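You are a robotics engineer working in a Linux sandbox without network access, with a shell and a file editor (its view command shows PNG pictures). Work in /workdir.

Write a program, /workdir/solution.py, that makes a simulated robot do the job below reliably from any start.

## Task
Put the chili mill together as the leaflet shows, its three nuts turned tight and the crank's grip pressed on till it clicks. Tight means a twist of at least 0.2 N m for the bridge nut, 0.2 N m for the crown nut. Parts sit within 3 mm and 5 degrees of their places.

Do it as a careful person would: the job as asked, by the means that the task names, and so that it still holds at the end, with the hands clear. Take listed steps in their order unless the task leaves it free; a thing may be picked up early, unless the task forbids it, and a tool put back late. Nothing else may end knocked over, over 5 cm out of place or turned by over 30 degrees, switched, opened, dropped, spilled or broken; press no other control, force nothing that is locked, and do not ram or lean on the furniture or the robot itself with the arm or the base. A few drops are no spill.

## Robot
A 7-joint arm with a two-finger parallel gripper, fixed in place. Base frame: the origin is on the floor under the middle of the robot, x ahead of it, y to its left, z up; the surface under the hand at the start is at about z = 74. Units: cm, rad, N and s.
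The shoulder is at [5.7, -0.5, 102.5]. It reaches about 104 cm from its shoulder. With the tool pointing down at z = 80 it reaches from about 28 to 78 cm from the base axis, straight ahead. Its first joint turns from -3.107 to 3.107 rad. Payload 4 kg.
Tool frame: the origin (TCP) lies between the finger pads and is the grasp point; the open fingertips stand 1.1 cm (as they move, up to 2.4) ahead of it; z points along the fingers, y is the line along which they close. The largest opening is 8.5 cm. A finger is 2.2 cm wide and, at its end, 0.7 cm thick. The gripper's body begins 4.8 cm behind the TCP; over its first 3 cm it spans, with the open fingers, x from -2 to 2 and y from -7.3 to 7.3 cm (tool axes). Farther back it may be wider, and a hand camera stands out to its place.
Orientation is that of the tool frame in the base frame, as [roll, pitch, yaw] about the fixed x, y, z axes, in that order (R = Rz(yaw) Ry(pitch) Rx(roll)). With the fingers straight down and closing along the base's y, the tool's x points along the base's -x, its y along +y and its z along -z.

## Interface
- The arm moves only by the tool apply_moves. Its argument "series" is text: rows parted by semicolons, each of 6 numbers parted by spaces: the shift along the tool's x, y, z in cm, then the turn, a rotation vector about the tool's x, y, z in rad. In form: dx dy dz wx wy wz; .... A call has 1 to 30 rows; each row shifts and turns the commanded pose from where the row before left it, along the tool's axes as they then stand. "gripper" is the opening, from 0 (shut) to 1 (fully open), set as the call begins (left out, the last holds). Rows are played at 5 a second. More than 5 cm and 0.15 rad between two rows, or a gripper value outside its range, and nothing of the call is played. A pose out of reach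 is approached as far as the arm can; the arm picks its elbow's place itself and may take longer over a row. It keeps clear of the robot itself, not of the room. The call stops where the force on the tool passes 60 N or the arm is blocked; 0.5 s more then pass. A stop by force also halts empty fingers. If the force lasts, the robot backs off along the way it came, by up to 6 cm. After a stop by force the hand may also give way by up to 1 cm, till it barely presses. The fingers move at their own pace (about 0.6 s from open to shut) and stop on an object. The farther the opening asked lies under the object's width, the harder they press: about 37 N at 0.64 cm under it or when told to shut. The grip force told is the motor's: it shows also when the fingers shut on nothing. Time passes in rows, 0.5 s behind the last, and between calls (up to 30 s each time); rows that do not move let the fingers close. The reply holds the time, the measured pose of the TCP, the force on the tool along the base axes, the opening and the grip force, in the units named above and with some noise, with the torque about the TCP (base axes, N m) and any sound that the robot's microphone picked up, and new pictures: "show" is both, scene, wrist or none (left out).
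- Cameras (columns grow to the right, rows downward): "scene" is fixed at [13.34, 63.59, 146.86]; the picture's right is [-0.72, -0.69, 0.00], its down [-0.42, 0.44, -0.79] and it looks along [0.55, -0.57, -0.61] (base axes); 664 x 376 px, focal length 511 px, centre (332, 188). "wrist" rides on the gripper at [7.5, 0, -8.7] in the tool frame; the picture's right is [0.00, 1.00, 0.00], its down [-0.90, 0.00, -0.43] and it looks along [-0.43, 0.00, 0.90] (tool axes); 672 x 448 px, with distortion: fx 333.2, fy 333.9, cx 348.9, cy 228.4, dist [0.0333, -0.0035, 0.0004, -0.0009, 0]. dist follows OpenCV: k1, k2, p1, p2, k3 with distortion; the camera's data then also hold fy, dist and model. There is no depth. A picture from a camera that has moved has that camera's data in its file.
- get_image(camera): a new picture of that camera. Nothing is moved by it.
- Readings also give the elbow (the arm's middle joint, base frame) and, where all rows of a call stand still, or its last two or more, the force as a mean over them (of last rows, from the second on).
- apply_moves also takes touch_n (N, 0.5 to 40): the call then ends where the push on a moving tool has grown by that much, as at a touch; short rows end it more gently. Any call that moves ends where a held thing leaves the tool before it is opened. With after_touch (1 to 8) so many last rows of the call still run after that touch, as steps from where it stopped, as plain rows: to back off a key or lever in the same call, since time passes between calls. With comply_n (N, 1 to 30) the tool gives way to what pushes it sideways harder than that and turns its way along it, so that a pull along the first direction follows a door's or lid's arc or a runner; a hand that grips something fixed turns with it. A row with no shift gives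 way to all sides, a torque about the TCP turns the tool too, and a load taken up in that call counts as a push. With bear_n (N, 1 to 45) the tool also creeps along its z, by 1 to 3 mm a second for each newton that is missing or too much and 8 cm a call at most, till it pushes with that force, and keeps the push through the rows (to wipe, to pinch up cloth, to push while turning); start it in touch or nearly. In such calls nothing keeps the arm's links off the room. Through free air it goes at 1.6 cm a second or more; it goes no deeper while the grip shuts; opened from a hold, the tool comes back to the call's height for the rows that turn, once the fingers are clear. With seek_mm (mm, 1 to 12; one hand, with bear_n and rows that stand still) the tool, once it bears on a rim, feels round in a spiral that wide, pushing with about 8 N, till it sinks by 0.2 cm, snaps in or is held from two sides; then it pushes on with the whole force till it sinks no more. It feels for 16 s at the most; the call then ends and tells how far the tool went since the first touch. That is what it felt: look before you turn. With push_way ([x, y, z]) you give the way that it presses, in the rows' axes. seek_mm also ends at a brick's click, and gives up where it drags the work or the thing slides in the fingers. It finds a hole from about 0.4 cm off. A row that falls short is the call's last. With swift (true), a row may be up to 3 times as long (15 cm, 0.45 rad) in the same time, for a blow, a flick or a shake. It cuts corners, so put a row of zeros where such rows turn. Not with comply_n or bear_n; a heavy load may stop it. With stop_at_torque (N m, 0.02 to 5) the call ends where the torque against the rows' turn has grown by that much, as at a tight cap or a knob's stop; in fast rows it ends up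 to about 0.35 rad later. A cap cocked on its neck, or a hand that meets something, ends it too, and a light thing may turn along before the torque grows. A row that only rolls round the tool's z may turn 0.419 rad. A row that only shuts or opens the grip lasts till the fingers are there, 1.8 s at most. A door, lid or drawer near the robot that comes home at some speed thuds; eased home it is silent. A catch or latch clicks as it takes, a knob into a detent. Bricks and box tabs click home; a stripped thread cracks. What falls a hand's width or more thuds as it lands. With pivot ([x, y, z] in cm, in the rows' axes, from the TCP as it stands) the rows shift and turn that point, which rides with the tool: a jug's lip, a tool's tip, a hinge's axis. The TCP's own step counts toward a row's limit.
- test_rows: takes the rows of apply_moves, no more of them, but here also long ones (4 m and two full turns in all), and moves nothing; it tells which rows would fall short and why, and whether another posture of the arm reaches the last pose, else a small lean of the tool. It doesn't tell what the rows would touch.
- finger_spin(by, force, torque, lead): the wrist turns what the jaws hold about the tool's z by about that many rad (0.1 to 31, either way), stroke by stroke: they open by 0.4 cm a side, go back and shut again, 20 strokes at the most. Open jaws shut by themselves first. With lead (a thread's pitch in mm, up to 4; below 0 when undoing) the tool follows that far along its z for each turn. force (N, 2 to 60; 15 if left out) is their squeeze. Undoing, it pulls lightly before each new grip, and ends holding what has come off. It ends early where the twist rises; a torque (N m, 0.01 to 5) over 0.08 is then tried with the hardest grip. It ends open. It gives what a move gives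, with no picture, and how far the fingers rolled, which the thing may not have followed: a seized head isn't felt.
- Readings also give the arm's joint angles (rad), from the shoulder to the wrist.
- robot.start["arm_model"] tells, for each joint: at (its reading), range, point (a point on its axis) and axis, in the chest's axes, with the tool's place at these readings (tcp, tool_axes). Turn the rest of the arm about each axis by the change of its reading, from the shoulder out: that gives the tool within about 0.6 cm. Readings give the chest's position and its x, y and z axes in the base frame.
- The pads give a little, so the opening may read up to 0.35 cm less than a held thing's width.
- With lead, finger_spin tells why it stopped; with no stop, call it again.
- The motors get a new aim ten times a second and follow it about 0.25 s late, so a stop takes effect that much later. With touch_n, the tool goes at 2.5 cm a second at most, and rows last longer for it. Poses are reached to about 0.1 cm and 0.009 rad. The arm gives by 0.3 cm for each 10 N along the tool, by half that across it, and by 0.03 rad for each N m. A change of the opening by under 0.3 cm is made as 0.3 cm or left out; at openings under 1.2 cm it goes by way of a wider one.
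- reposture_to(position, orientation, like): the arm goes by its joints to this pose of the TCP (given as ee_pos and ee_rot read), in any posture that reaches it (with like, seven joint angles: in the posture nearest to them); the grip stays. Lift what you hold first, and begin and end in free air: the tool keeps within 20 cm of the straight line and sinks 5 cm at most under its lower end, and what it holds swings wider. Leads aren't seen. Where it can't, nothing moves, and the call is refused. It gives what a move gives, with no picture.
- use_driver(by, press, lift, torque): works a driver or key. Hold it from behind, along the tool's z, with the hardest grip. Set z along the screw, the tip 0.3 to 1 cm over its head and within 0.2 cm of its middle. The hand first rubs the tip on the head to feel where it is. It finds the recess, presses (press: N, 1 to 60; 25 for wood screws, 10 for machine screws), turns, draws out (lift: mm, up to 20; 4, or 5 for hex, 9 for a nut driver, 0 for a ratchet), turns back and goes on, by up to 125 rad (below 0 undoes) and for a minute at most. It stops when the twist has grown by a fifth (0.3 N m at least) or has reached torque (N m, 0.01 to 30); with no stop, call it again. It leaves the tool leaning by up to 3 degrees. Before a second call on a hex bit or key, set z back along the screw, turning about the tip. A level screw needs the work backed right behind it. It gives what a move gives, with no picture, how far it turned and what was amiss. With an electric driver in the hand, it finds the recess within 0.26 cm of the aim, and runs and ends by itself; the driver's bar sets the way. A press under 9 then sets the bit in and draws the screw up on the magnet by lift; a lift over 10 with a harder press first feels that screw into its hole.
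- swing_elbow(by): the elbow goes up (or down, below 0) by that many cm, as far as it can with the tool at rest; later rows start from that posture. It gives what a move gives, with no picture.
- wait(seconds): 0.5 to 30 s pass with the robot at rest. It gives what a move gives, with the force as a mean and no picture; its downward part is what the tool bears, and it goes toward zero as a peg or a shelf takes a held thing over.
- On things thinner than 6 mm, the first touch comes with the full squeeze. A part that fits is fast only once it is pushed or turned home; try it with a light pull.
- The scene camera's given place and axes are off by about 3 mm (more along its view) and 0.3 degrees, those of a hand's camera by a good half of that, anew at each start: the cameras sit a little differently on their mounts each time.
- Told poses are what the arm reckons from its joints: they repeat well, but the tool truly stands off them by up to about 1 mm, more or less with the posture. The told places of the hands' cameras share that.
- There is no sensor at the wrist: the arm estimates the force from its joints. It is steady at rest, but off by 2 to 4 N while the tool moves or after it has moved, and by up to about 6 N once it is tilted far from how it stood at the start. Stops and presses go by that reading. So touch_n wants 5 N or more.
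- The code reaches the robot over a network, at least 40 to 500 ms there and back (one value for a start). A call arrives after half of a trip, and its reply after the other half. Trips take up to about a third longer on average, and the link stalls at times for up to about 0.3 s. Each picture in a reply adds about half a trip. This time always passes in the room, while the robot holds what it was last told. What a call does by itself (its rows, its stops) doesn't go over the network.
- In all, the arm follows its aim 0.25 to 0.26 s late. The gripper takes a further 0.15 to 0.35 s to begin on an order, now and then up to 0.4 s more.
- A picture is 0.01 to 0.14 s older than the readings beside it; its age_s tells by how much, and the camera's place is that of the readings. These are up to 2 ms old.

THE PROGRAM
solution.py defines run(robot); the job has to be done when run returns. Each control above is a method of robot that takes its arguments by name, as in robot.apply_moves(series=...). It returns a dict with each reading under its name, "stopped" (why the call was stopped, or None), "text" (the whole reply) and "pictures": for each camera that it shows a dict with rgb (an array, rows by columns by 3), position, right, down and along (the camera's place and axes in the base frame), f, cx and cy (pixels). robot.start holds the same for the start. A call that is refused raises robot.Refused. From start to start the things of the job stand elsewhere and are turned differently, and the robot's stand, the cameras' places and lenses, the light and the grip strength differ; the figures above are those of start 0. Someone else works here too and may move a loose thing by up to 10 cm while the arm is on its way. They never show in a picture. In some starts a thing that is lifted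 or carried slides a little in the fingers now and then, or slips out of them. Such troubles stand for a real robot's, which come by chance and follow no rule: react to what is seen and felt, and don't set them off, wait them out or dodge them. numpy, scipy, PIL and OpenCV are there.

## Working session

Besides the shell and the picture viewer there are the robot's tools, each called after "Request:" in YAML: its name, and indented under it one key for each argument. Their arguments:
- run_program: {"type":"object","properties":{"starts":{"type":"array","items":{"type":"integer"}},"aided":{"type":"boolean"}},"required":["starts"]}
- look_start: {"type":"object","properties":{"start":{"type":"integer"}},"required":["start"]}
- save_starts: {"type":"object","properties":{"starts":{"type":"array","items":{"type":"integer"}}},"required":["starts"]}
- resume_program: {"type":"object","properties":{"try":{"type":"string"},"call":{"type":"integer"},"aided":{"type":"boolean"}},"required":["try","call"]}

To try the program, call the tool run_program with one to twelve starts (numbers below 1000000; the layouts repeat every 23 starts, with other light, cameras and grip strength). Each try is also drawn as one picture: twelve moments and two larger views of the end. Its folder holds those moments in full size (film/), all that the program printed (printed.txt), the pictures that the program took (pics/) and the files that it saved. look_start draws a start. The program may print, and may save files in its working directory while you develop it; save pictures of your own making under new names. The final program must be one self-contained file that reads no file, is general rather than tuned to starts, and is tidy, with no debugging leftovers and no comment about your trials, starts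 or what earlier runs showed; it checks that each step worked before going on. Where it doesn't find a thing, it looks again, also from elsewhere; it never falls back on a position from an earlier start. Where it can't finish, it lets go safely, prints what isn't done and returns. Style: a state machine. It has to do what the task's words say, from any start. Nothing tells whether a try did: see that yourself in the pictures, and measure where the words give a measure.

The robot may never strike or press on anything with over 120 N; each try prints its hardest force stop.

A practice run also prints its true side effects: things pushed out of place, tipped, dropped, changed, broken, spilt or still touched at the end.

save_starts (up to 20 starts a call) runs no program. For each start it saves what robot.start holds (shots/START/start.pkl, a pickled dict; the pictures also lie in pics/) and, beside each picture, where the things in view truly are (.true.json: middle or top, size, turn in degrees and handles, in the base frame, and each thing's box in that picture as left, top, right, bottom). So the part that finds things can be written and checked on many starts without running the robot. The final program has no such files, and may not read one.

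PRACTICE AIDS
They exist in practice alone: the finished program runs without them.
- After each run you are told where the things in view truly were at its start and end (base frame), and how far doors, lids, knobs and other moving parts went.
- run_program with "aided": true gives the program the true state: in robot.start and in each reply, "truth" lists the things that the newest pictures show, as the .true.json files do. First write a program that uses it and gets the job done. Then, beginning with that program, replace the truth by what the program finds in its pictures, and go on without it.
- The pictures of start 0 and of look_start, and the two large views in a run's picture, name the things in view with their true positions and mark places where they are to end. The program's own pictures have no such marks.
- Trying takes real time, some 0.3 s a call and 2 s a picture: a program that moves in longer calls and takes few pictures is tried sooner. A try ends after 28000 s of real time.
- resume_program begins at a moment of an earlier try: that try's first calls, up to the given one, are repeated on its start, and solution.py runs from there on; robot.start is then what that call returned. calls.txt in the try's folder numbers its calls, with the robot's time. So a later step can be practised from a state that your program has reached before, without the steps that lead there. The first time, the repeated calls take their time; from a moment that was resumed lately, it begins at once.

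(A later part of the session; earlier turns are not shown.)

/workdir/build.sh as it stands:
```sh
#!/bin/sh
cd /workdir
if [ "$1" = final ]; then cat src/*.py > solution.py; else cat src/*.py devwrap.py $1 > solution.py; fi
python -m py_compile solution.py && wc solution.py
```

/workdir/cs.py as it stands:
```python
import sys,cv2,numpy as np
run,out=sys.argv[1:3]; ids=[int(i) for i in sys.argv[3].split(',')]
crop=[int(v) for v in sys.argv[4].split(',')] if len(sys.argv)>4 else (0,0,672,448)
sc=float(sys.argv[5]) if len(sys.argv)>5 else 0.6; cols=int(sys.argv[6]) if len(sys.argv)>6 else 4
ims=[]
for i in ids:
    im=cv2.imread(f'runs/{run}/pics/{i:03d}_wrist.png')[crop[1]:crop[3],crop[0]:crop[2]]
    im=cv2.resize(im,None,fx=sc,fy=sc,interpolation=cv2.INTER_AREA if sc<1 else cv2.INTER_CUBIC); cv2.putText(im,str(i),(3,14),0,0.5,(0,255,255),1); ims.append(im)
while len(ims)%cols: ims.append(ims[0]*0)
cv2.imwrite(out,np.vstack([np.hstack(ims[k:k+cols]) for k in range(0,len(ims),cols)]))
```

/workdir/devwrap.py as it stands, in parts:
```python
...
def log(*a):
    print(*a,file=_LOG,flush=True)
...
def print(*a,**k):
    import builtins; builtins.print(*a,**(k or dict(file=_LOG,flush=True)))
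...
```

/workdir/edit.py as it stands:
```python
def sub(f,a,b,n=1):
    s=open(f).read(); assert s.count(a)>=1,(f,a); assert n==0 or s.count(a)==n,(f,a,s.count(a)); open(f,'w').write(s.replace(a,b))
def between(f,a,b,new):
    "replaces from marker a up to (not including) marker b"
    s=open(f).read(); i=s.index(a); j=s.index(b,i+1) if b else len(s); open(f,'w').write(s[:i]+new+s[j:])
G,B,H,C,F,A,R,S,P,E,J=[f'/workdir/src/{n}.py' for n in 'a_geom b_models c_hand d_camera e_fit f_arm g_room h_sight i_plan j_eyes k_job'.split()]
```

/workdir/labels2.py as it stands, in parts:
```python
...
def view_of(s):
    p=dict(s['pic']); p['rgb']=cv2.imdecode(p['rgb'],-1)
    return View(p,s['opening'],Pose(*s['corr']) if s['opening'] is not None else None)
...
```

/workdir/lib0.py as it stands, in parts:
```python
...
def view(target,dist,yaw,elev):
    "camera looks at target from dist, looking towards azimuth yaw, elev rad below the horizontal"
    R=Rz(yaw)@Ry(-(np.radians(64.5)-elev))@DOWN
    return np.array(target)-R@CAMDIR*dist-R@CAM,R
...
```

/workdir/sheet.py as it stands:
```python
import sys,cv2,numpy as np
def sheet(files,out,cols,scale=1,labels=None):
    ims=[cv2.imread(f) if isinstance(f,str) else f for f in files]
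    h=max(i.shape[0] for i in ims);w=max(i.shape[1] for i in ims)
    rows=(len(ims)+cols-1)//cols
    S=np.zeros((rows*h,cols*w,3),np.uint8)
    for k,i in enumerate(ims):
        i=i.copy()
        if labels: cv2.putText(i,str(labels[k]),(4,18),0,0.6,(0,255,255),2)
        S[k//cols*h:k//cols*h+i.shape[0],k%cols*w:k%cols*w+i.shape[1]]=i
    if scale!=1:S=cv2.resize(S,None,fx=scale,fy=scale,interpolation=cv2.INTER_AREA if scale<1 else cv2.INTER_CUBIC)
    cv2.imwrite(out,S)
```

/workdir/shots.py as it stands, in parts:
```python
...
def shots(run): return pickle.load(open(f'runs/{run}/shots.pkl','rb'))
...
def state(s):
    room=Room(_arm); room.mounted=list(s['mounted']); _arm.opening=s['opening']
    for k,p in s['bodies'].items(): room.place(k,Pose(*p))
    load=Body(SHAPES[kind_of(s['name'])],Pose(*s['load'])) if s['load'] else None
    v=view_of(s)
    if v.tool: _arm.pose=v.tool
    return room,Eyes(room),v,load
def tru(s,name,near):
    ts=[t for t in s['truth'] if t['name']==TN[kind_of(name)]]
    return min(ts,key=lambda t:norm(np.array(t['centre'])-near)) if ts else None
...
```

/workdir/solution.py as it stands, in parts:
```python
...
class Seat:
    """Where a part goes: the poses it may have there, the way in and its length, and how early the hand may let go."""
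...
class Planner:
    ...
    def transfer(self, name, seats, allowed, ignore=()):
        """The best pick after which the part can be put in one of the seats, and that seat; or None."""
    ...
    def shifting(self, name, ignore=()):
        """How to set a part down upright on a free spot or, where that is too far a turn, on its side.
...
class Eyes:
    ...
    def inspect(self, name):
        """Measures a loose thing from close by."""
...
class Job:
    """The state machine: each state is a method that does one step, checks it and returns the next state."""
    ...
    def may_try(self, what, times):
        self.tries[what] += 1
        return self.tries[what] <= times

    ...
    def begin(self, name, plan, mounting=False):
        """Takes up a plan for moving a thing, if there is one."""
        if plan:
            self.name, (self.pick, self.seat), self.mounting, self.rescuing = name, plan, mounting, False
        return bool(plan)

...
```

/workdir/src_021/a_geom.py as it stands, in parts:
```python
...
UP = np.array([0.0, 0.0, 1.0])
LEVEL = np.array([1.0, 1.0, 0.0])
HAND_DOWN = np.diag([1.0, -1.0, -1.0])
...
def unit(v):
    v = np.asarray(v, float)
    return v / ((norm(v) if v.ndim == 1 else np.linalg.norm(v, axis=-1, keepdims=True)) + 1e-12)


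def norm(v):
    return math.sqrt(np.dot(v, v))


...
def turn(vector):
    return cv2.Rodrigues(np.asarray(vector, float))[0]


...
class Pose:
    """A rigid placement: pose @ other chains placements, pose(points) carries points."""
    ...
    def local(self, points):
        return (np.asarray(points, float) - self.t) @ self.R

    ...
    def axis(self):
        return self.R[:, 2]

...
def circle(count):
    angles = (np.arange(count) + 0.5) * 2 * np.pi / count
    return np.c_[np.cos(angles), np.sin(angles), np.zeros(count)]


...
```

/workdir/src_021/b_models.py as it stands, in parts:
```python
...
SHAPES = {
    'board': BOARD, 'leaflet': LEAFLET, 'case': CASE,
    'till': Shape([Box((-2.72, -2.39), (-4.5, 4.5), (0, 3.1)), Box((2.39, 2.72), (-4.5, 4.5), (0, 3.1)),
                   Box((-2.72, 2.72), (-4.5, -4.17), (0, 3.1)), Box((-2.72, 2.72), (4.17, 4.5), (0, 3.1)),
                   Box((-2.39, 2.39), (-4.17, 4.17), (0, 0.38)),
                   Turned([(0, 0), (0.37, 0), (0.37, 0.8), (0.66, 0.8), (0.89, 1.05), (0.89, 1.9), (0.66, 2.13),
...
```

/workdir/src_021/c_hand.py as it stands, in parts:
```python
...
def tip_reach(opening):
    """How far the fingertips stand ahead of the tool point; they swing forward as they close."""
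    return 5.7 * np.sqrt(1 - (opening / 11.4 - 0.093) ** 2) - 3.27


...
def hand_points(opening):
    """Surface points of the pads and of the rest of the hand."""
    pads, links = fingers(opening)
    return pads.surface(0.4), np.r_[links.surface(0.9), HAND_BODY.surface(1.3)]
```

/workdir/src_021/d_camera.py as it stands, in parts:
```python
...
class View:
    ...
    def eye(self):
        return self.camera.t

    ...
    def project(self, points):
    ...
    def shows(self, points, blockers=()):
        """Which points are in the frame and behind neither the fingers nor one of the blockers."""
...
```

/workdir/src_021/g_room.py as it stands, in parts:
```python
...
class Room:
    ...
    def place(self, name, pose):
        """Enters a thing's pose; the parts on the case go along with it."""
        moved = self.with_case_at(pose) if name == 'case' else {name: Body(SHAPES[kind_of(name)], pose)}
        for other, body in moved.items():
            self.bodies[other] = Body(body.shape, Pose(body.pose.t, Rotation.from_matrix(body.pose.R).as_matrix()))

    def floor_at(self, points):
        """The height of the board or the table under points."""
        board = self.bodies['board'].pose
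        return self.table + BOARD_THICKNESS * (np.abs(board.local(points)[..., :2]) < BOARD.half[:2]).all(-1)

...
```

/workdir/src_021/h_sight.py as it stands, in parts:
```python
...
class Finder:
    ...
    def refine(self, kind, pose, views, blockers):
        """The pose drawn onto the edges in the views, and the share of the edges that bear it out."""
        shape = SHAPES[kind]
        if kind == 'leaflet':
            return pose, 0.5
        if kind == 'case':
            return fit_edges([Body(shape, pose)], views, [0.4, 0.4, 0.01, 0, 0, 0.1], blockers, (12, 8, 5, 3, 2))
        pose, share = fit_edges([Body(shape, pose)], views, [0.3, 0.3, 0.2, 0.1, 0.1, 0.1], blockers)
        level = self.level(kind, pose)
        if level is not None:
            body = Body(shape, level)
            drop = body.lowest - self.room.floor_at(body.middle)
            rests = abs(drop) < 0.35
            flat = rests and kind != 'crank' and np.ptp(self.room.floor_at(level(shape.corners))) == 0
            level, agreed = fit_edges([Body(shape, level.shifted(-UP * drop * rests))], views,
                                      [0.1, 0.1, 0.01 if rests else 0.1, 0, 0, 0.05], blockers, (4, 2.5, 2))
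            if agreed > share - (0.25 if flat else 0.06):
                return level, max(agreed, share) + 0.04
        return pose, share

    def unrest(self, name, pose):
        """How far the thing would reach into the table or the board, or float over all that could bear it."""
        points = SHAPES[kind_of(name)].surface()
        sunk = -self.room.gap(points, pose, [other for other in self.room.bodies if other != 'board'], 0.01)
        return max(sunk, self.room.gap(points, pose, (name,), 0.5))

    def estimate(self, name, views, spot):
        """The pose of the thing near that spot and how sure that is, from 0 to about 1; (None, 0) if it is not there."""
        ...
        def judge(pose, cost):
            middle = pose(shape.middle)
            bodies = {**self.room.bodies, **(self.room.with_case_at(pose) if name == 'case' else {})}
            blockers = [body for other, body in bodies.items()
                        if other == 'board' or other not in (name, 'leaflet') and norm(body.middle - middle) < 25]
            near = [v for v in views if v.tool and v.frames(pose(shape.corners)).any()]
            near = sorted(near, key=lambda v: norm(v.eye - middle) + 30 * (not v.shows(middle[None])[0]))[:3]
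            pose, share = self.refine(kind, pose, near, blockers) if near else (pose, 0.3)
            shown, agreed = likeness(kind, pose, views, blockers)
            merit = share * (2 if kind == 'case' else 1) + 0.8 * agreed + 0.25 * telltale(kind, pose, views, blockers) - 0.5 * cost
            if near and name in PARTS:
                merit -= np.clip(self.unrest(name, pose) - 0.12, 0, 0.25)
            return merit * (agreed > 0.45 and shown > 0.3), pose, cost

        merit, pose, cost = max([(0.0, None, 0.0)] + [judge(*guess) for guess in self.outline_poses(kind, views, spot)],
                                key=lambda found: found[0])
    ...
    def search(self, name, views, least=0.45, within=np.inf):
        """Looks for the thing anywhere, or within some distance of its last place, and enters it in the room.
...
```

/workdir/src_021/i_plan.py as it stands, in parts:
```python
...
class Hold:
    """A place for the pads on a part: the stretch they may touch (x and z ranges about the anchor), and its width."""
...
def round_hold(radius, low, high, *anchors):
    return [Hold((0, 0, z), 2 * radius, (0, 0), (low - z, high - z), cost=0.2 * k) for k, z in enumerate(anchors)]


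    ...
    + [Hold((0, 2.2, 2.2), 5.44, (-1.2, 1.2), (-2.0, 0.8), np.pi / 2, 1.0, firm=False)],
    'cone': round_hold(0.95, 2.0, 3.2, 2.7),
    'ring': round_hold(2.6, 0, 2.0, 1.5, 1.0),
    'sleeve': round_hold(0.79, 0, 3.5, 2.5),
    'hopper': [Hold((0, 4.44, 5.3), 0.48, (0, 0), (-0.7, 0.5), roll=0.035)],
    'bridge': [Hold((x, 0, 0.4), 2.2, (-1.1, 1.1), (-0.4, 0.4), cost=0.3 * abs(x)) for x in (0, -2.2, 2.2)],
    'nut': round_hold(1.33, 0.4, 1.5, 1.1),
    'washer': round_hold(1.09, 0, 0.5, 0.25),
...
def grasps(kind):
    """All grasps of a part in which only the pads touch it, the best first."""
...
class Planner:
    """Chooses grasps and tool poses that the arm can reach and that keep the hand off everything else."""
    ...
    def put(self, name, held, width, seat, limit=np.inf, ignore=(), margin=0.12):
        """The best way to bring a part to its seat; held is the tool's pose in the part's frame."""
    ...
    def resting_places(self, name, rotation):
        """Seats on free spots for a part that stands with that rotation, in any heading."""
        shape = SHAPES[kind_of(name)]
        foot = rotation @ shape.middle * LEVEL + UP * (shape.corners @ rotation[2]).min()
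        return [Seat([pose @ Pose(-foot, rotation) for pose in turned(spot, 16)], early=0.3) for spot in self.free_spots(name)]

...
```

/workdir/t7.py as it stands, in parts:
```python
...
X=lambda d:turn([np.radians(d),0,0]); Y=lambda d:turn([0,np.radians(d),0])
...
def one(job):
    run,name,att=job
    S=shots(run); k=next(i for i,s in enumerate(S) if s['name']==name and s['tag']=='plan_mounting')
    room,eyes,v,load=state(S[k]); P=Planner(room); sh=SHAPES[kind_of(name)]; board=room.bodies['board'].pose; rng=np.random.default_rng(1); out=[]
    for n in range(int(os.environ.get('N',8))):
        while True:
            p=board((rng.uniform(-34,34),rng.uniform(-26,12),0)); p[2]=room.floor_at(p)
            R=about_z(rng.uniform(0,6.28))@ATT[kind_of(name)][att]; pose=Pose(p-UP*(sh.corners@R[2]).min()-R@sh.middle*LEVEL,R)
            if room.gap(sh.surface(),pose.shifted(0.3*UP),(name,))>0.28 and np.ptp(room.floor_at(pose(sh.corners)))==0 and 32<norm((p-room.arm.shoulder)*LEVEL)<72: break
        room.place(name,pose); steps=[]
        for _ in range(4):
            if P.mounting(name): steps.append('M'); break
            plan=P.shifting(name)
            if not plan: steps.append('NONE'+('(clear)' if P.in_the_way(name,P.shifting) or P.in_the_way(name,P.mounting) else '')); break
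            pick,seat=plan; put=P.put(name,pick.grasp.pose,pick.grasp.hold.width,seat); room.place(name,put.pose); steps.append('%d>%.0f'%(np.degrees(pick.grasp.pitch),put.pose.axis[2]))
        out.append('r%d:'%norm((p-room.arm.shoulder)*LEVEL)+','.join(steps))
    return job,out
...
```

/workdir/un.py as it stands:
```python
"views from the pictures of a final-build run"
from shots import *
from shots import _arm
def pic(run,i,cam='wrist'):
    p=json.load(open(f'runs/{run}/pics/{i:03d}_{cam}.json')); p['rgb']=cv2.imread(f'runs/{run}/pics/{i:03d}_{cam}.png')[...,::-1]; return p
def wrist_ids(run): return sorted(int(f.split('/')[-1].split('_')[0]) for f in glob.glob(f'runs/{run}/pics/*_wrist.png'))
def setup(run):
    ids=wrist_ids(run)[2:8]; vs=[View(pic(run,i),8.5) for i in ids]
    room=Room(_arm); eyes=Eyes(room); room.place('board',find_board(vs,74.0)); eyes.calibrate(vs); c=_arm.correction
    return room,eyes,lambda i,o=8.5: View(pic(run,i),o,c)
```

```bash
cd /workdir && cat > t8.py <<'E'
"margins between the two ways up of a nut, and the roughness of its flat face"
from un import *
import multiprocessing as mp
def rough(pose,view,bl):
    rings=np.array([circle(24)*r+UP*1.5 for r in np.arange(0.55,1.16,0.1)]); pts=pose(rings)
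    ok=view.shows(pts.reshape(-1,3),bl).reshape(rings.shape[:2]).all(0)
    t=cv2.remap(view.tones,view.project(pts).astype(np.float32),None,cv2.INTER_LINEAR).mean(-1)
    return np.percentile(np.ptp(t,axis=0)[ok],80) if ok.sum()>8 else np.nan
def both(room,F,vs,mid):
    out=[]; bl=[room.bodies['board']]; sh=SHAPES['nut']
    for R in (np.eye(3),HAND_DOWN):
        p=Pose(mid*LEVEL+UP*(room.floor_at(mid)+0.75)-R@sh.middle,R)
        p,share=F.refine('nut',p,vs,bl); out.append(share)
        if R[2,2]>0: r=[rough(p,v,bl) for v in vs]
    return out+r
def one(run):
    S=shots(run); out=[]
    for i,s in enumerate(S[:-1]):
        if s['opening'] is None or not s['tag'] or not s['tag'].startswith(('plan_m','scatter')) or not s['truth'] or S[i+1]['opening'] is None or S[i+1]['tag']!=s['tag']: continue
        if S[i-1]['opening'] is not None and S[i-1]['tag']==s['tag'] and S[i-1]['name']==s['name']: continue
        if 'nut' not in (s['name'] or '') or s['name'] not in s['bodies']: continue
        room,eyes,v,load=state(s); t=tru(s,s['name'],room.bodies[s['name']].middle)
        if t is None or t['tilt'] not in (0,180) or t['centre'][2]>77 or norm(t['centre']-room.bodies[s['name']].middle)>2: continue
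        vs=[v,view_of(S[i+1])]; mid=np.array(t['centre']); p,m=eyes.finder.estimate(s['name'],vs,mid)
        out.append((run,i,t['tilt'],p.axis[2] if p else 0,m,*both(room,eyes.finder,vs,mid)))
    return out
if __name__=='__main__':
    runs=sorted(os.path.basename(os.path.dirname(d)) for d in glob.glob('runs/0[12]*/shots.pkl') if 16<=int(d[5:8]))
    R=sum(mp.Pool(2).map(one,runs,1),[])
    room,eyes,V=setup('021_start192')
    for ids in ((338,340),(393,395),(448,450),(499,501),(526,528)):
        vs=[V(i) for i in ids]; room.bodies.pop('second nut',None); eyes.finder.search('second nut',vs); b=room.bodies['second nut']
        R.append(('192',ids[0],180,b.pose.axis[2],eyes.finder.estimate('second nut',vs,b.middle)[1],*both(room,eyes.finder,vs,b.middle)))
    up=np.array([r[3:] for r in R if r[2]==0]); print(len(up),'upright: axis, merit, share up, share down, rough x2'); print(np.nanpercentile(up,[0,3,50,97,100],axis=0).round(2)); print('margin',np.percentile(up[:,2]-up[:,3],[0,3,50]).round(2))
    for r in R:
        if r[2]==180 or r[3]<0.99: print(r[:3],np.round(r[3:],2))
E
python - <<'E'
from edit import *
sub(S,"return level, max(agreed, share) + 0.04","return level, max(agreed, share - rests * max(0, abs(drop) - 0.12)) + 0.04")
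E
export OPENBLAS_NUM_THREADS=1; time python t8.py
```

```text
108 upright: axis, merit, share up, share down, rough x2
[[0.   0.   0.42 0.16 0.   0.  ]
 [1.   1.23 0.47 0.17 0.   0.  ]
 [1.   1.45 0.62 0.23 0.05 0.04]
 [1.   1.55 0.73 0.42 0.12 0.1 ]
 [1.   1.56 0.78 0.49 0.63 0.21]]
margin [0.14 0.2  0.38]
('016_start60', 79, 180) [-1.    1.44  0.5   0.52  0.36  0.43]
('016_start60', 92, 180) [-1.    1.41  0.48  0.49  0.28  0.39]
('016_start60', 105, 180) [-1.    1.42  0.52  0.52  0.31  0.42]
('016_start60', 118, 180) [-1.    1.42  0.52  0.51  0.36  0.41]
('016_start60', 131, 180) [-1.    1.41  0.5   0.51  0.3   0.44]
('016_start60', 144, 180) [-1.    1.42  0.51  0.52  0.36  0.44]
('016_start60', 157, 180) [-1.    1.45  0.51  0.54  0.39  0.42]
('017_start104', 93, 180) [-1.    1.35  0.59  0.56  0.58  0.48]
('017_start105', 99, 0) [0.   0.   0.42 0.18 0.28 0.08]
('017_start105', 103, 0) [0.   0.   0.44 0.31 0.63 0.04]
('017_start107', 103, 180) [-1.    1.45  0.64  0.59  1.11  0.28]
('017_start108', 91, 180) [-1.    1.49  0.68  0.62  0.2   0.9 ]
('018_start134', 78, 180) [-1.    1.44  0.61  0.56  0.35  0.79]
('018_start134', 93, 180) [-1.    1.4   0.61  0.56  0.38  0.72]
('018_start134', 108, 180) [-1.    1.42  0.37  0.55  0.38  0.58]
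('192', 338, 180) [-1.    1.32  0.31  0.47  0.37  0.3 ]
('192', 393, 180) [-1.    1.28  0.34  0.47  0.24  0.43]
('192', 448, 180) [-1.    1.41  0.59  0.57  0.21  0.97]
('192', 499, 180) [-1.    1.41  0.35  0.53  0.16  0.62]
('192', 526, 180) [-1.    1.35  0.38  0.55  0.19  0.56]
real	0m45.309s
user	1m20.659s
sys	0m2.485s
```

```bash
cd /workdir && python - <<'E'
from edit import *
s=open(F).read()
s+='''

def unevenness(pose, views, blockers):
    """How much the tone varies across the face of a nut that would be plain at that pose."""
    rings, spreads = pose([circle(24) * radius + UP * 1.5 for radius in np.arange(0.55, 1.16, 0.1)]), [0.0]
    for view in views:
        spokes = view.shows(rings.reshape(-1, 3), blockers).reshape(rings.shape[:2]).all(0)
        if spokes.sum() > 8 and unit(view.eye - pose.t) @ pose.axis > 0.5:
            tones = cv2.remap(view.tones, view.project(rings).astype(np.float32), None, cv2.INTER_LINEAR).mean(-1)
            spreads.append(np.percentile(np.ptp(tones, axis=0)[spokes], 80))
    return sum(spreads) / max(1, len(spreads) - 1)
'''
open(F,'w').write(s)
sub(S,"""                merit -= np.clip(self.unrest(name, pose) - 0.12, 0, 0.25)
""","""                merit -= np.clip(self.unrest(name, pose) - 0.12, 0, 0.25)
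            if kind == 'nut':
                merit -= np.clip(unevenness(pose, near, blockers) - 0.15, 0, 0.15)
""")
sub(P,"""    'cone': round_hold(0.95, 2.0, 3.2, 2.7),""","""    'cone': round_hold(0.95, 2.0, 3.2, 2.7) + [Hold((0, 0, 3.15), 1.9, (0, 0), (-1.15, 0.05), cost=1.0)],""")
sub(P,"""    'hopper': [Hold((0, 4.44, 5.3), 0.48, (0, 0), (-0.7, 0.5), roll=0.035)],""","""    'hopper': [Hold((0, 4.44, 5.3), 0.48, (0, 0), (-0.7, 0.5), roll=0.035),
               Hold((0, 0, 0.5), 6.04, (0, 0), (-0.5, 1.1), cost=1.0, firm=False)],""")
sub(P,"""    'nut': round_hold(1.33, 0.4, 1.5, 1.1),""","""    'nut': round_hold(1.33, 0.4, 1.5, 1.1) + [Hold((x, 0, 0.7), 2.66, (-x, -x), (-0.3, 0.8), cost=1.0, firm=False)
                                              for x in (-0.55, 0.55)],""")
E
export OPENBLAS_NUM_THREADS=1; time python t7.py "second nut,cone,hopper" 020_start162,020_start169; python - <<'E'
from dev import *
for k in ('nut','cone','hopper'):
    print(k,[(round(np.degrees(g.pitch)),g.hold.frame.t.tolist(),round(g.cost,1)) for g in grasps(k) if g.pitch>1.5][:40])
E
```

```text
('second nut', 'down') r44:NONE r63:NONE r37:NONE r55:NONE r45:NONE r35:NONE r70:NONE r35:NONE
('second nut', 'down') r62:NONE r65:NONE r64:NONE r41:NONE r53:NONE r40:NONE r42:NONE r66:NONE
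('second nut', 'edge') r44:-48>1,M r63:90>0,-48>1,M r37:48>1,M r55:-48>1,M r58:-40>1,M r45:-48>1,M r35:48>1,M r51:-40>1,M
('second nut', 'edge') r62:-90>0,-48>1,M r65:-32>1,M r64:90>0,-48>1,M r41:-48>1,M r53:90>0,-48>1,M r40:56>1,M r42:-90>0,-48>1,M r57:-48>1,M
('cone', 'down') r44:NONE r63:NONE r37:NONE r55:NONE r45:NONE r35:NONE r51:NONE r35:NONE
('cone', 'down') r62:NONE r53:NONE r40:NONE r42:NONE r54:NONE r38:NONE r34:NONE r59:NONE
('cone', 'side') r44:M r63:NONE r37:M r55:NONE(clear) r45:M r35:M r35:NONE(clear) r47:-90>0,M
('cone', 'side') r62:-90>0,M r53:90>0,M r40:M r42:-90>0,M r38:M r34:-110>0,M r59:M r62:M
('hopper', 'down') r55:-125>0,-90>0,M r35:125>0,M r70:-125>0,-90>0,M r47:-135>0,-90>0,M r41:125>0,M r62:-125>0,-90>0,M r65:-125>0,-90>0,M r53:-135>0,-90>0,M
('hopper', 'down') r53:-135>0,-90>0,M r42:135>0,M r66:-125>0,-90>0,M r38:125>0,M r34:125>0,M r59:-125>0,-90>0,M r63:-125>0,-90>0,M r53:-135>0,-90>0,M
('hopper', 'side') r44:M r63:NONE r55:M r35:M r70:M r47:M r41:M r62:M
('hopper', 'side') r64:M r41:M r53:M r42:M r66:M r38:M r34:M r59:M
nut [(90, [0.0, 0.0, 1.1], np.float64(1.4)), (90, [0.0, 0.0, 1.1], np.float64(1.5)), (90, [0.0, 0.0, 1.1], np.float64(1.5)), (90, [0.0, 0.0, 1.1], np.float64(1.6)), (90, [0.0, 0.0, 1.1], np.float64(1.6)), (110, [0.0, 0.0, 1.1], np.float64(1.7)), (110, [0.0, 0.0, 1.1], np.float64(1.8)), (110, [0.0, 0.0, 1.1], np.float64(1.8)), (110, [0.0, 0.0, 1.1], np.float64(1.9)), (110, [0.0, 0.0, 1.1], np.float64(1.9)), (125, [0.0, 0.0, 1.1], np.float64(2.0)), (125, [0.0, 0.0, 1.1], np.float64(2.0)), (125, [0.0, 0.0, 1.1], np.float64(2.0)), (125, [0.0, 0.0, 1.1], np.float64(2.1)), (135, [0.0, 0.0, 1.1], np.float64(2.1)), (125, [0.0, 0.0, 1.1], np.float64(2.2)), (135, [0.0, 0.0, 1.1], np.float64(2.2)), (135, [0.0, 0.0, 1.1], np.float64(2.2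)), (135, [0.0, 0.0, 1.1], np.float64(2.3)), (145, [0.0, 0.0, 1.1], np.float64(2.3)), (135, [0.0, 0.0, 1.1], np.float64(2.3)), (145, [0.0, 0.0, 1.1], np.float64(2.4)), (145, [0.0, 0.0, 1.1], np.float64(2.4)), (90, [-0.55, 0.0, 0.7], np.float64(2.4)), (90, [0.55, 0.0, 0.7], np.float64(2.4)), (145, [0.0, 0.0, 1.1], np.float64(2.4)), (145, [0.0, 0.0, 1.1], np.float64(2.5)), (90, [-0.55, 0.0, 0.7], np.float64(2.5)), (90, [0.55, 0.0, 0.7], np.float64(2.5)), (90, [0.55, 0.0, 0.7], np.float64(2.5)), (90, [0.55, 0.0, 0.7], np.float64(2.6)), (90, [-0.55, 0.0, 0.7], np.float64(2.6)), (90, [0.55, 0.0, 0.7], np.float64(2.6)), (110, [0.55, 0.0, 0.7], np.float64(2.7)), (110, [-0.55, 0.0, 0.7], np.float64(2.8)), (110, [0.55, 0.0, 0.7], np.float64(2.8)), (110, [0.55, 0.0, 0.7], np.float64(2.8)), (110, [0.55, 0.0, 0.7], np.float64(2.9)), (110, [-0.55, 0.0, 0.7], np.float64(2.9)), (110, [0.55, 0.0, 0.7], np.float64(2.9))]
cone [(90, [0.0, 0.0, 3.15], np.float64(2.4)), (90, [0.0, 0.0, 3.15], np.float64(2.5)), (90, [0.0, 0.0, 3.15], np.float64(2.5)), (90, [0.0, 0.0, 3.15], np.float64(2.6)), (90, [0.0, 0.0, 3.15], np.float64(2.6)), (110, [0.0, 0.0, 3.15], np.float64(2.7)), (110, [0.0, 0.0, 3.15], np.float64(2.8)), (110, [0.0, 0.0, 3.15], np.float64(2.8)), (110, [0.0, 0.0, 3.15], np.float64(2.9)), (110, [0.0, 0.0, 3.15], np.float64(2.9)), (125, [0.0, 0.0, 3.15], np.float64(3.0)), (125, [0.0, 0.0, 3.15], np.float64(3.0)), (125, [0.0, 0.0, 3.15], np.float64(3.0))]
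hopper [(90, [0.0, 0.0, 0.5], np.float64(2.4)), (90, [0.0, 0.0, 0.5], np.float64(2.4)), (90, [0.0, 0.0, 0.5], np.float64(2.5)), (90, [0.0, 0.0, 0.5], np.float64(2.5)), (90, [0.0, 0.0, 0.5], np.float64(2.5)), (90, [0.0, 0.0, 0.5], np.float64(2.5)), (90, [0.0, 0.0, 0.5], np.float64(2.6)), (90, [0.0, 0.0, 0.5], np.float64(2.6)), (90, [0.0, 0.0, 0.5], np.float64(2.6)), (90, [0.0, 0.0, 0.5], np.float64(2.6)), (110, [0.0, 0.0, 0.5], np.float64(2.7)), (110, [0.0, 0.0, 0.5], np.float64(2.7)), (110, [0.0, 0.0, 0.5], np.float64(2.8)), (110, [0.0, 0.0, 0.5], np.float64(2.8)), (110, [0.0, 0.0, 0.5], np.float64(2.8)), (110, [0.0, 0.0, 0.5], np.float64(2.8)), (110, [0.0, 0.0, 0.5], np.float64(2.9)), (110, [0.0, 0.0, 0.5], np.float64(2.9)), (110, [0.0, 0.0, 0.5], np.float64(2.9)), (110, [0.0, 0.0, 0.5], np.float64(2.9)), (125, [0.0, 0.0, 0.5], np.float64(3.0)), (125, [0.0, 0.0, 0.5], np.float64(3.0)), (125, [0.0, 0.0, 0.5], np.float64(3.0)), (125, [0.0, 0.0, 0.5], np.float64(3.0)), (135, [0.0, 0.0, 0.5], np.float64(3.1)), (135, [0.0, 0.0, 0.5], np.float64(3.1)), (125, [0.0, 0.0, 0.5], np.float64(3.1)), (125, [0.0, 0.0, 0.5], np.float64(3.1)), (135, [0.0, 0.0, 0.5], np.float64(3.2)), (135, [0.0, 0.0, 0.5], np.float64(3.2)), (145, [0.0, 0.0, 0.5], np.float64(3.3)), (145, [0.0, 0.0, 0.5], np.float64(3.3)), (145, [0.0, 0.0, 0.5], np.float64(3.4)), (145, [0.0, 0.0, 0.5], np.float64(3.4)), (145, [0.0, 0.0, 0.5], np.float64(3.4)), (145, [0.0, 0.0, 0.5], np.float64(3.4)), (135, [0.0, 0.0, 0.5], np.float64(3.5)), (135, [0.0, 0.0, 0.5], np.float64(3.5)), (145, [0.0, 0.0, 0.5], np.float64(3.7)), (145, [0.0, 0.0, 0.5], np.float64(3.7))]
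real	1m21.686s
user	2m40.290s
sys	0m0.330s
```

```bash
cd /workdir && cat > t9.py <<'E'
from shots import *
S=shots('020_start162'); name='second nut'; k=next(i for i,s in enumerate(S) if s['name']==name and s['tag']=='plan_mounting')
room,eyes,v,load=state(S[k]); P=Planner(room); sh=SHAPES['nut']; board=room.bodies['board'].pose
p=board((-13,-10,1.2)); room.place(name,Pose(p+UP*1.5,HAND_DOWN))
seats=[seat for side in (1,-1) for seat in P.resting_places(name,turn([0,side*np.pi/2,0]))]
for g in grasps('nut'):
    if g.pitch>2.1 or g.pitch<-2.1 and 0:
        tool=room.bodies[name].pose@g.pose; pads=hand_points(2.7)[0]
        low=tool(pads)[:,2].min()-p[2]; st=g.pose.local(g.hold.stretch); cov=g.hold.stretch[(np.abs(st[:,0])<1.1)&(st[:,2]<tip_reach(2.66)),2]
        if low<0: continue
        pick=P.pick(name,g); puts=[P.put(name,g.pose,2.66,s) for s in seats] if pick else []
        print(round(np.degrees(g.pitch)),g.hold.frame.t,'low %.2f span %.2f cost %.1f'%(low,np.ptp(cov),g.cost),pick and round(pick.cost,1),[q and round(q.cost,1) for q in puts])
E
python t9.py
```

```text
(no output)
```

```bash
cd /workdir && python - <<'E'
from edit import *
sub(P,"""    'nut': round_hold(1.33, 0.4, 1.5, 1.1) + [Hold((x, 0, 0.7), 2.66, (-x, -x), (-0.3, 0.8), cost=1.0, firm=False)
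                                              for x in (-0.55, 0.55)],""","""    'nut': round_hold(1.33, 0.4, 1.5, 1.1) + [Hold((0, 0, 0.15), 2.66, (0, 0), (0.25, 1.35), cost=1.0, firm=False)],""")
E
export OPENBLAS_NUM_THREADS=1; python t9.py; python t7.py "second nut" 020_start162,020_start169
```

```text
125 [0.   0.   0.15] low 0.05 span 0.96 cost 3.1 None []
135 [0.   0.   0.15] low 0.08 span 0.73 cost 3.6 None []
125 [0.   0.   0.15] low 0.16 span 0.60 cost 3.6 None []
145 [0.   0.   0.15] low 0.15 span 0.60 cost 3.9 0.3 [np.float64(1.4), np.float64(1.0), np.float64(1.0), None, None, None]
135 [0.   0.   0.15] low 0.22 span 0.41 cost 4.0 0.5 [np.float64(0.8), np.float64(0.6), np.float64(0.6), None, None, None]
('second nut', 'down') r44:135>0,-24>1,M r63:-125>0,-48>1,M r37:135>0,-24>1,M r55:-125>0,-48>1,M r45:-125>0,-48>1,M r35:135>0,-24>1,M r70:-125>0,-48>1,M r35:145>0,-48>1,M
('second nut', 'down') r62:145>0,-40>1,M r65:-125>0,56>1,M r64:-125>0,56>1,M r41:145>0,-40>1,M r53:-125>0,56>1,M r40:145>0,-40>1,M r42:145>0,-40>1,M r66:-125>0,56>1,M
('second nut', 'edge') r44:-48>1,M r63:90>0,-48>1,M r37:48>1,M r55:-48>1,M r58:-90>0,-48>1,M r45:-48>1,M r35:48>1,M r51:-40>1,M
('second nut', 'edge') r62:-90>0,-48>1,M r65:-48>1,M r64:90>0,-48>1,M r41:-48>1,M r53:90>0,-48>1,M r40:56>1,M r42:-90>0,-48>1,M r57:-48>1,M
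```

```bash
cd /workdir && cat res.py; sed -n 268,284p runs/021_start192/calls.txt | tr '\n' '|'; sed -n 1,50p src/f_arm.py; sed -n 110,209p src/g_room.py
```

```text
"res.py RUN N : dev build that resumes from the state saved at call N"
import sys,pickle,base64,os
d=pickle.load(open(f'runs/{sys.argv[1]}/saved.pkl','rb'))
if len(sys.argv)<3: print({n:len(s['mounted']) for n,s in d.items()}); sys.exit()
n=int(sys.argv[2]); open('_res.py','w').write(f"RESUME={base64.b64encode(pickle.dumps((n,d[n])))!r}\n"); os.system('./build.sh _res.py')
268 721.1 s get_image|269 723.4 s apply_moves|270 725.0 s apply_moves|271 725.1 s get_image|272 726.6 s apply_moves|273 728.4 s apply_moves|274 729.6 s apply_moves|275 731.2 s apply_moves|276 733.0 s apply_moves|277 735.2 s apply_moves|278 737.7 s apply_moves|279 737.8 s get_image|280 744.0 s apply_moves|281 744.0 s get_image|282 747.0 s apply_moves|283 747.1 s get_image|284 749.1 s apply_moves|

# ---------------------------------------------------------------- the arm

class Trouble(Exception):
    """A step did not go as planned; the job goes on from a fresh look."""


class Arm:
    """Moves the tool through poses given in the base frame and keeps the latest readings."""

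    def __init__(self, robot):
        self.robot = robot
        model, chest = robot.start['arm_model'], np.array(robot.start['chest position'], float)
        joints = np.array(model['point'], float)
        self.shoulder = chest + np.r_[joints[0, :2], joints[1, 2]]
        self.upper, self.fore = norm(joints[3] - joints[1]), norm(joints[5] - joints[3])
        self.wrist = norm(model['tcp'] - joints[5])
        self.correction = Pose()
        self.reply, self.pose, self.opening = None, None, None
        self._take(robot.start)

    def _take(self, reply):
        self.reply = reply
        self.pose = Pose(reply['ee_pos'], Rotation.from_euler('xyz', reply['ee_rot']).as_matrix())
        self.opening = float(reply['width'])
        return reply

    def call(self, control, **arguments):
        try:
            return self._take(getattr(self.robot, control)(**arguments))
        except self.robot.Refused as refusal:
            raise Trouble(f'{control} was refused: {refusal}') from refusal

    def bearing(self, point):
        return float(np.arctan2(point[1] - self.shoulder[1], point[0] - self.shoulder[0]))

    def lean_and_yaw(self, pose):
        """Splits an orientation into a lean off the plumb line and a yaw counted from the arm's own bearing."""
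        lean = swing(-UP, pose.axis)
        x = lean.T @ pose.R[:, 0]
        return turn_vector(lean), wrap(np.arctan2(x[1], x[0]) - self.bearing(pose.t))

    def strain(self, pose):
        """How awkward a pose is with the elbow up: 0 is easy, infinite is out of reach."""
        span = pose.t - self.wrist * pose.axis - self.shoulder
        length = norm(span)
        if not 26.0 < length < self.upper + self.fore - 0.35 or math.hypot(span[0], span[1]) < 12:
            return np.inf
        side = unit(cross(UP, span))
                ends.append([drawn] * (back > 0) + [self.within_reach(drawn.shifted(UP * rise * s))
                                                    for s in (0.5, 1) if rise > 0 or s == 1])
            middle = []
            if inward:
                leg = self.arm.between(ends[0][-1], ends[1][-1])
                half = leg[len(leg) // 2]
                middle = [self.within_reach(half.shifted(-inward * unit((half.t - self.arm.shoulder) * LEVEL)))]
            path = ends[0] + middle + ends[1][::-1] + [goal]
            if self.is_free(start, path, opening, load, margin):
                return path
        return None

    def way_out(self, pose, opening, load):
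        """The pose and short steps on from it, each of them the way that gains the most room."""
        ways = [unit(way) for way in itertools.product((-1, 0, 1), (-1, 0, 1), (0, 1)) if any(way)]
        path = [pose]
        while len(path) < 12:
            steps = [path[-1].shifted(1.2 * way) for way in ways]
            steps = [step for step in steps if np.isfinite(self.arm.strain(step.shifted(0.5 * UP)))] or [path[-1]]
            path.append(max(steps, key=lambda step: self.hand_gap(step, opening, (), load) + 0.1 * step.t[2]
                            + 0.05 * norm(step.t - pose.t) - 0.3 * self.arm.strain(step)))
        return path

    def perch(self, bearing):
        return Pose(self.arm.shoulder * LEVEL + about_z(bearing)[:, 0] * 42 + UP * (self.table + 36),
                    about_z(bearing) @ HAND_DOWN)

    def unwind(self, load=None):
        """Takes a twisted arm high over the table and brings it back into its usual posture there."""
        arm = self.arm
        for _ in range(10 * arm.is_twisted()):
            tool, last_joint = arm.pose, arm.reply['joint angles'][6]
            if tool.t[2] > self.table + 32:
                return arm.straighten(self.perch(arm.bearing(tool.t)))
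            roll = np.clip(last_joint - np.clip(last_joint, -2.3, 2.3), -0.4, 0.4)
            goal = self.within_reach(Pose(tool.t + 7 * UP, tool.R @ about_z(roll)))
            arm.follow(self.route(tool, goal, arm.opening, load, 0.9) or self.way_out(tool, arm.opening, load)[1:4])

    def free_hand(self, opening):
        """Gives the empty hand that opening, after moving it away from things that the fingers would meet."""
        self.unwind()
        arm = self.arm
        if abs(opening - arm.opening) > 0.3:
            def is_clear(pose):
                return all(self.hand_gap(pose, width, cap=0.7) > 0.6 for width in np.linspace(arm.opening, opening, 6))

            if not is_clear(arm.pose):
                path = self.way_out(arm.pose, arm.opening, None)[1:]
                arm.follow(path[:next((k + 1 for k, pose in enumerate(path) if is_clear(pose)), None)], rest=1)
            arm.set_opening(opening)

    def drive(self, path, opening, load=None):
        """Follows a path. Where it ends low, it ends slowly and by feel, since a thing may have been put there."""
        poses = [p for a, b in zip([self.arm.pose] + path, path) for p in self.arm.between(a, b)]
        points = np.concatenate([*hand_points(round(opening, 1))] + ([load.pose(load.shape.corners)] if load else []))
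        high = [k for k, pose in enumerate(poses) if pose(points)[:, 2].min() > self.table + TALLEST]
        swift = high[-1] + 1 if high else 0
        if swift:
            self.arm.go(*poses[:swift], rest=int(swift == len(poses)))
        if swift < len(poses):
            self.arm.go(*poses[swift:], rest=1, touch_n=18)

    def travel(self, goal, opening, load=None):
        """Moves the hand to the goal by a free way. An empty hand takes the opening first."""
        if load is None:
            self.free_hand(opening)
        start = self.arm.pose
        for margin in (1.8, 0.9):
            path = self.route(start, goal, opening, load, margin)
            if path:
                return self.drive(path, opening, load)
        out, back = self.way_out(start, opening, load), self.way_out(goal, opening, load)
        for steps in (2, 5, 11):
            path = self.route(out[steps], back[steps], opening, load, 0.9)
            if path:
                return self.drive(out[1:steps + 1] + path + back[steps - 1::-1], opening, load)
        raise Trouble('there is no free way for the hand')

    def carry(self, goal, opening, load):
        """Takes a held part to the goal, if it can be so, low over the table till it is beside its place."""
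        start = self.arm.pose
        away, climb = (start.t - goal.t) * LEVEL, goal.t[2] - start.t[2]
        beside = goal.shifted(unit(away) * min(norm(away), 14))
        for rise in (1.5, 5.0):
            path = [start.shifted(rise * UP), beside.shifted((rise - climb) * UP), beside, goal]
            if climb > rise + 3 and self.is_free(start, path, opening, load, 1.8):
                return self.drive(path, opening, load)
        self.travel(goal, opening, load)

    def back_off(self, distance=4.0):
        """Draws the empty hand away from what it is at, the way that leaves the most room."""
        tool = self.arm.pose
        ways = [-tool.axis, UP, unit(UP - tool.axis), unit(UP + unit((self.arm.shoulder - tool.t) * LEVEL))]

        def room_along(way):
            poses = [tool.shifted(way * distance * share) for share in (0.15, 0.4, 0.7, 1)]
            gaps = [self.hand_gap(pose, self.arm.opening, cap=1.0) for pose in poses]
            return min(gaps) + 0.05 * sum(gaps) - 2 * (not np.isfinite(self.arm.strain(poses[-1])))

        self.arm.follow([tool.shifted(distance * max(ways, key=room_along))], step=1.0, rest=1)
```

```bash
cd /workdir && cat > flip.py <<'E'
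QUICK=True
_survey=Job.locate_case
def _drive(j,name,plan):
    if not j.begin(name,plan): log('NOPLAN',name); return False
    state=j.take
    while state not in (j.choose,j.survey,j.locate_case):
        try: state=state()
        except Trouble as e: state=j.recover
    return state==j.choose
def _upset(self):
    nxt=_survey(self)
    if _J.get('upset'): return nxt
    _J['upset']=1; j=self; P=j.planner; rng=np.random.default_rng(int(abs(j.room.bodies['case'].pose.t[0])*1000))
    Y=lambda d:turn([0,np.radians(d),0]); X=lambda d:turn([np.radians(d),0,0])
    side=[Y(90),Y(-90)]
    for name,steps in (('first nut',[side,[Y(180)]]),('hopper',[side]+[[Y(180)]]*int(rng.random()<0.7)),('cone',[side]),('crank',[[X(90),X(-90)]])):
        for rots in steps:
            try:
                j.name=name; _J['state']='plan_m_upset'; j.eyes.inspect(name)
                seats=[s for R in rots for s in P.resting_places(name,R)]
                plan=None
                for _ in range(3):
                    some=[Seat([p for p in s.poses if rng.random()<0.35] or s.poses[:1],early=s.early) for s in seats]
                    plan=plan or P.transfer(name,some,lambda g:True)
                log('UPSET',name,rots[0][2,2].round())
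                if not _drive(j,name,plan or P.transfer(name,seats,lambda g:True)): break
            except Trouble as e: log('UPSET TROUBLE',e); break
    j.tries.clear(); log('UPSET DONE')
    return j.survey
_upset.__name__='locate_case'; Job.locate_case=_upset
_ch=Job.choose
def _ch2(self):
    if 'first nut' in self.room.mounted:
        self.name='crank'; _J['state']='plan_m_crank'; self.eyes.inspect('crank')
        if self.room.bodies['crank'].pose.axis[2]<0.9 and self.may_try('c',3):
            _drive(self,'crank',self.planner.shifting('crank')); return self.choose
        log('END crank axis',self.room.bodies['crank'].pose.axis); return self.finish
    return _ch(self)
_ch2.__name__='choose'; Job.choose=_ch2
E
python names.py; ./build.sh flip.py
```

```text
undefined set()
no attr {'SIGHT', 'CELL'}
unused set()
  3369  15493 239373 solution.py
```

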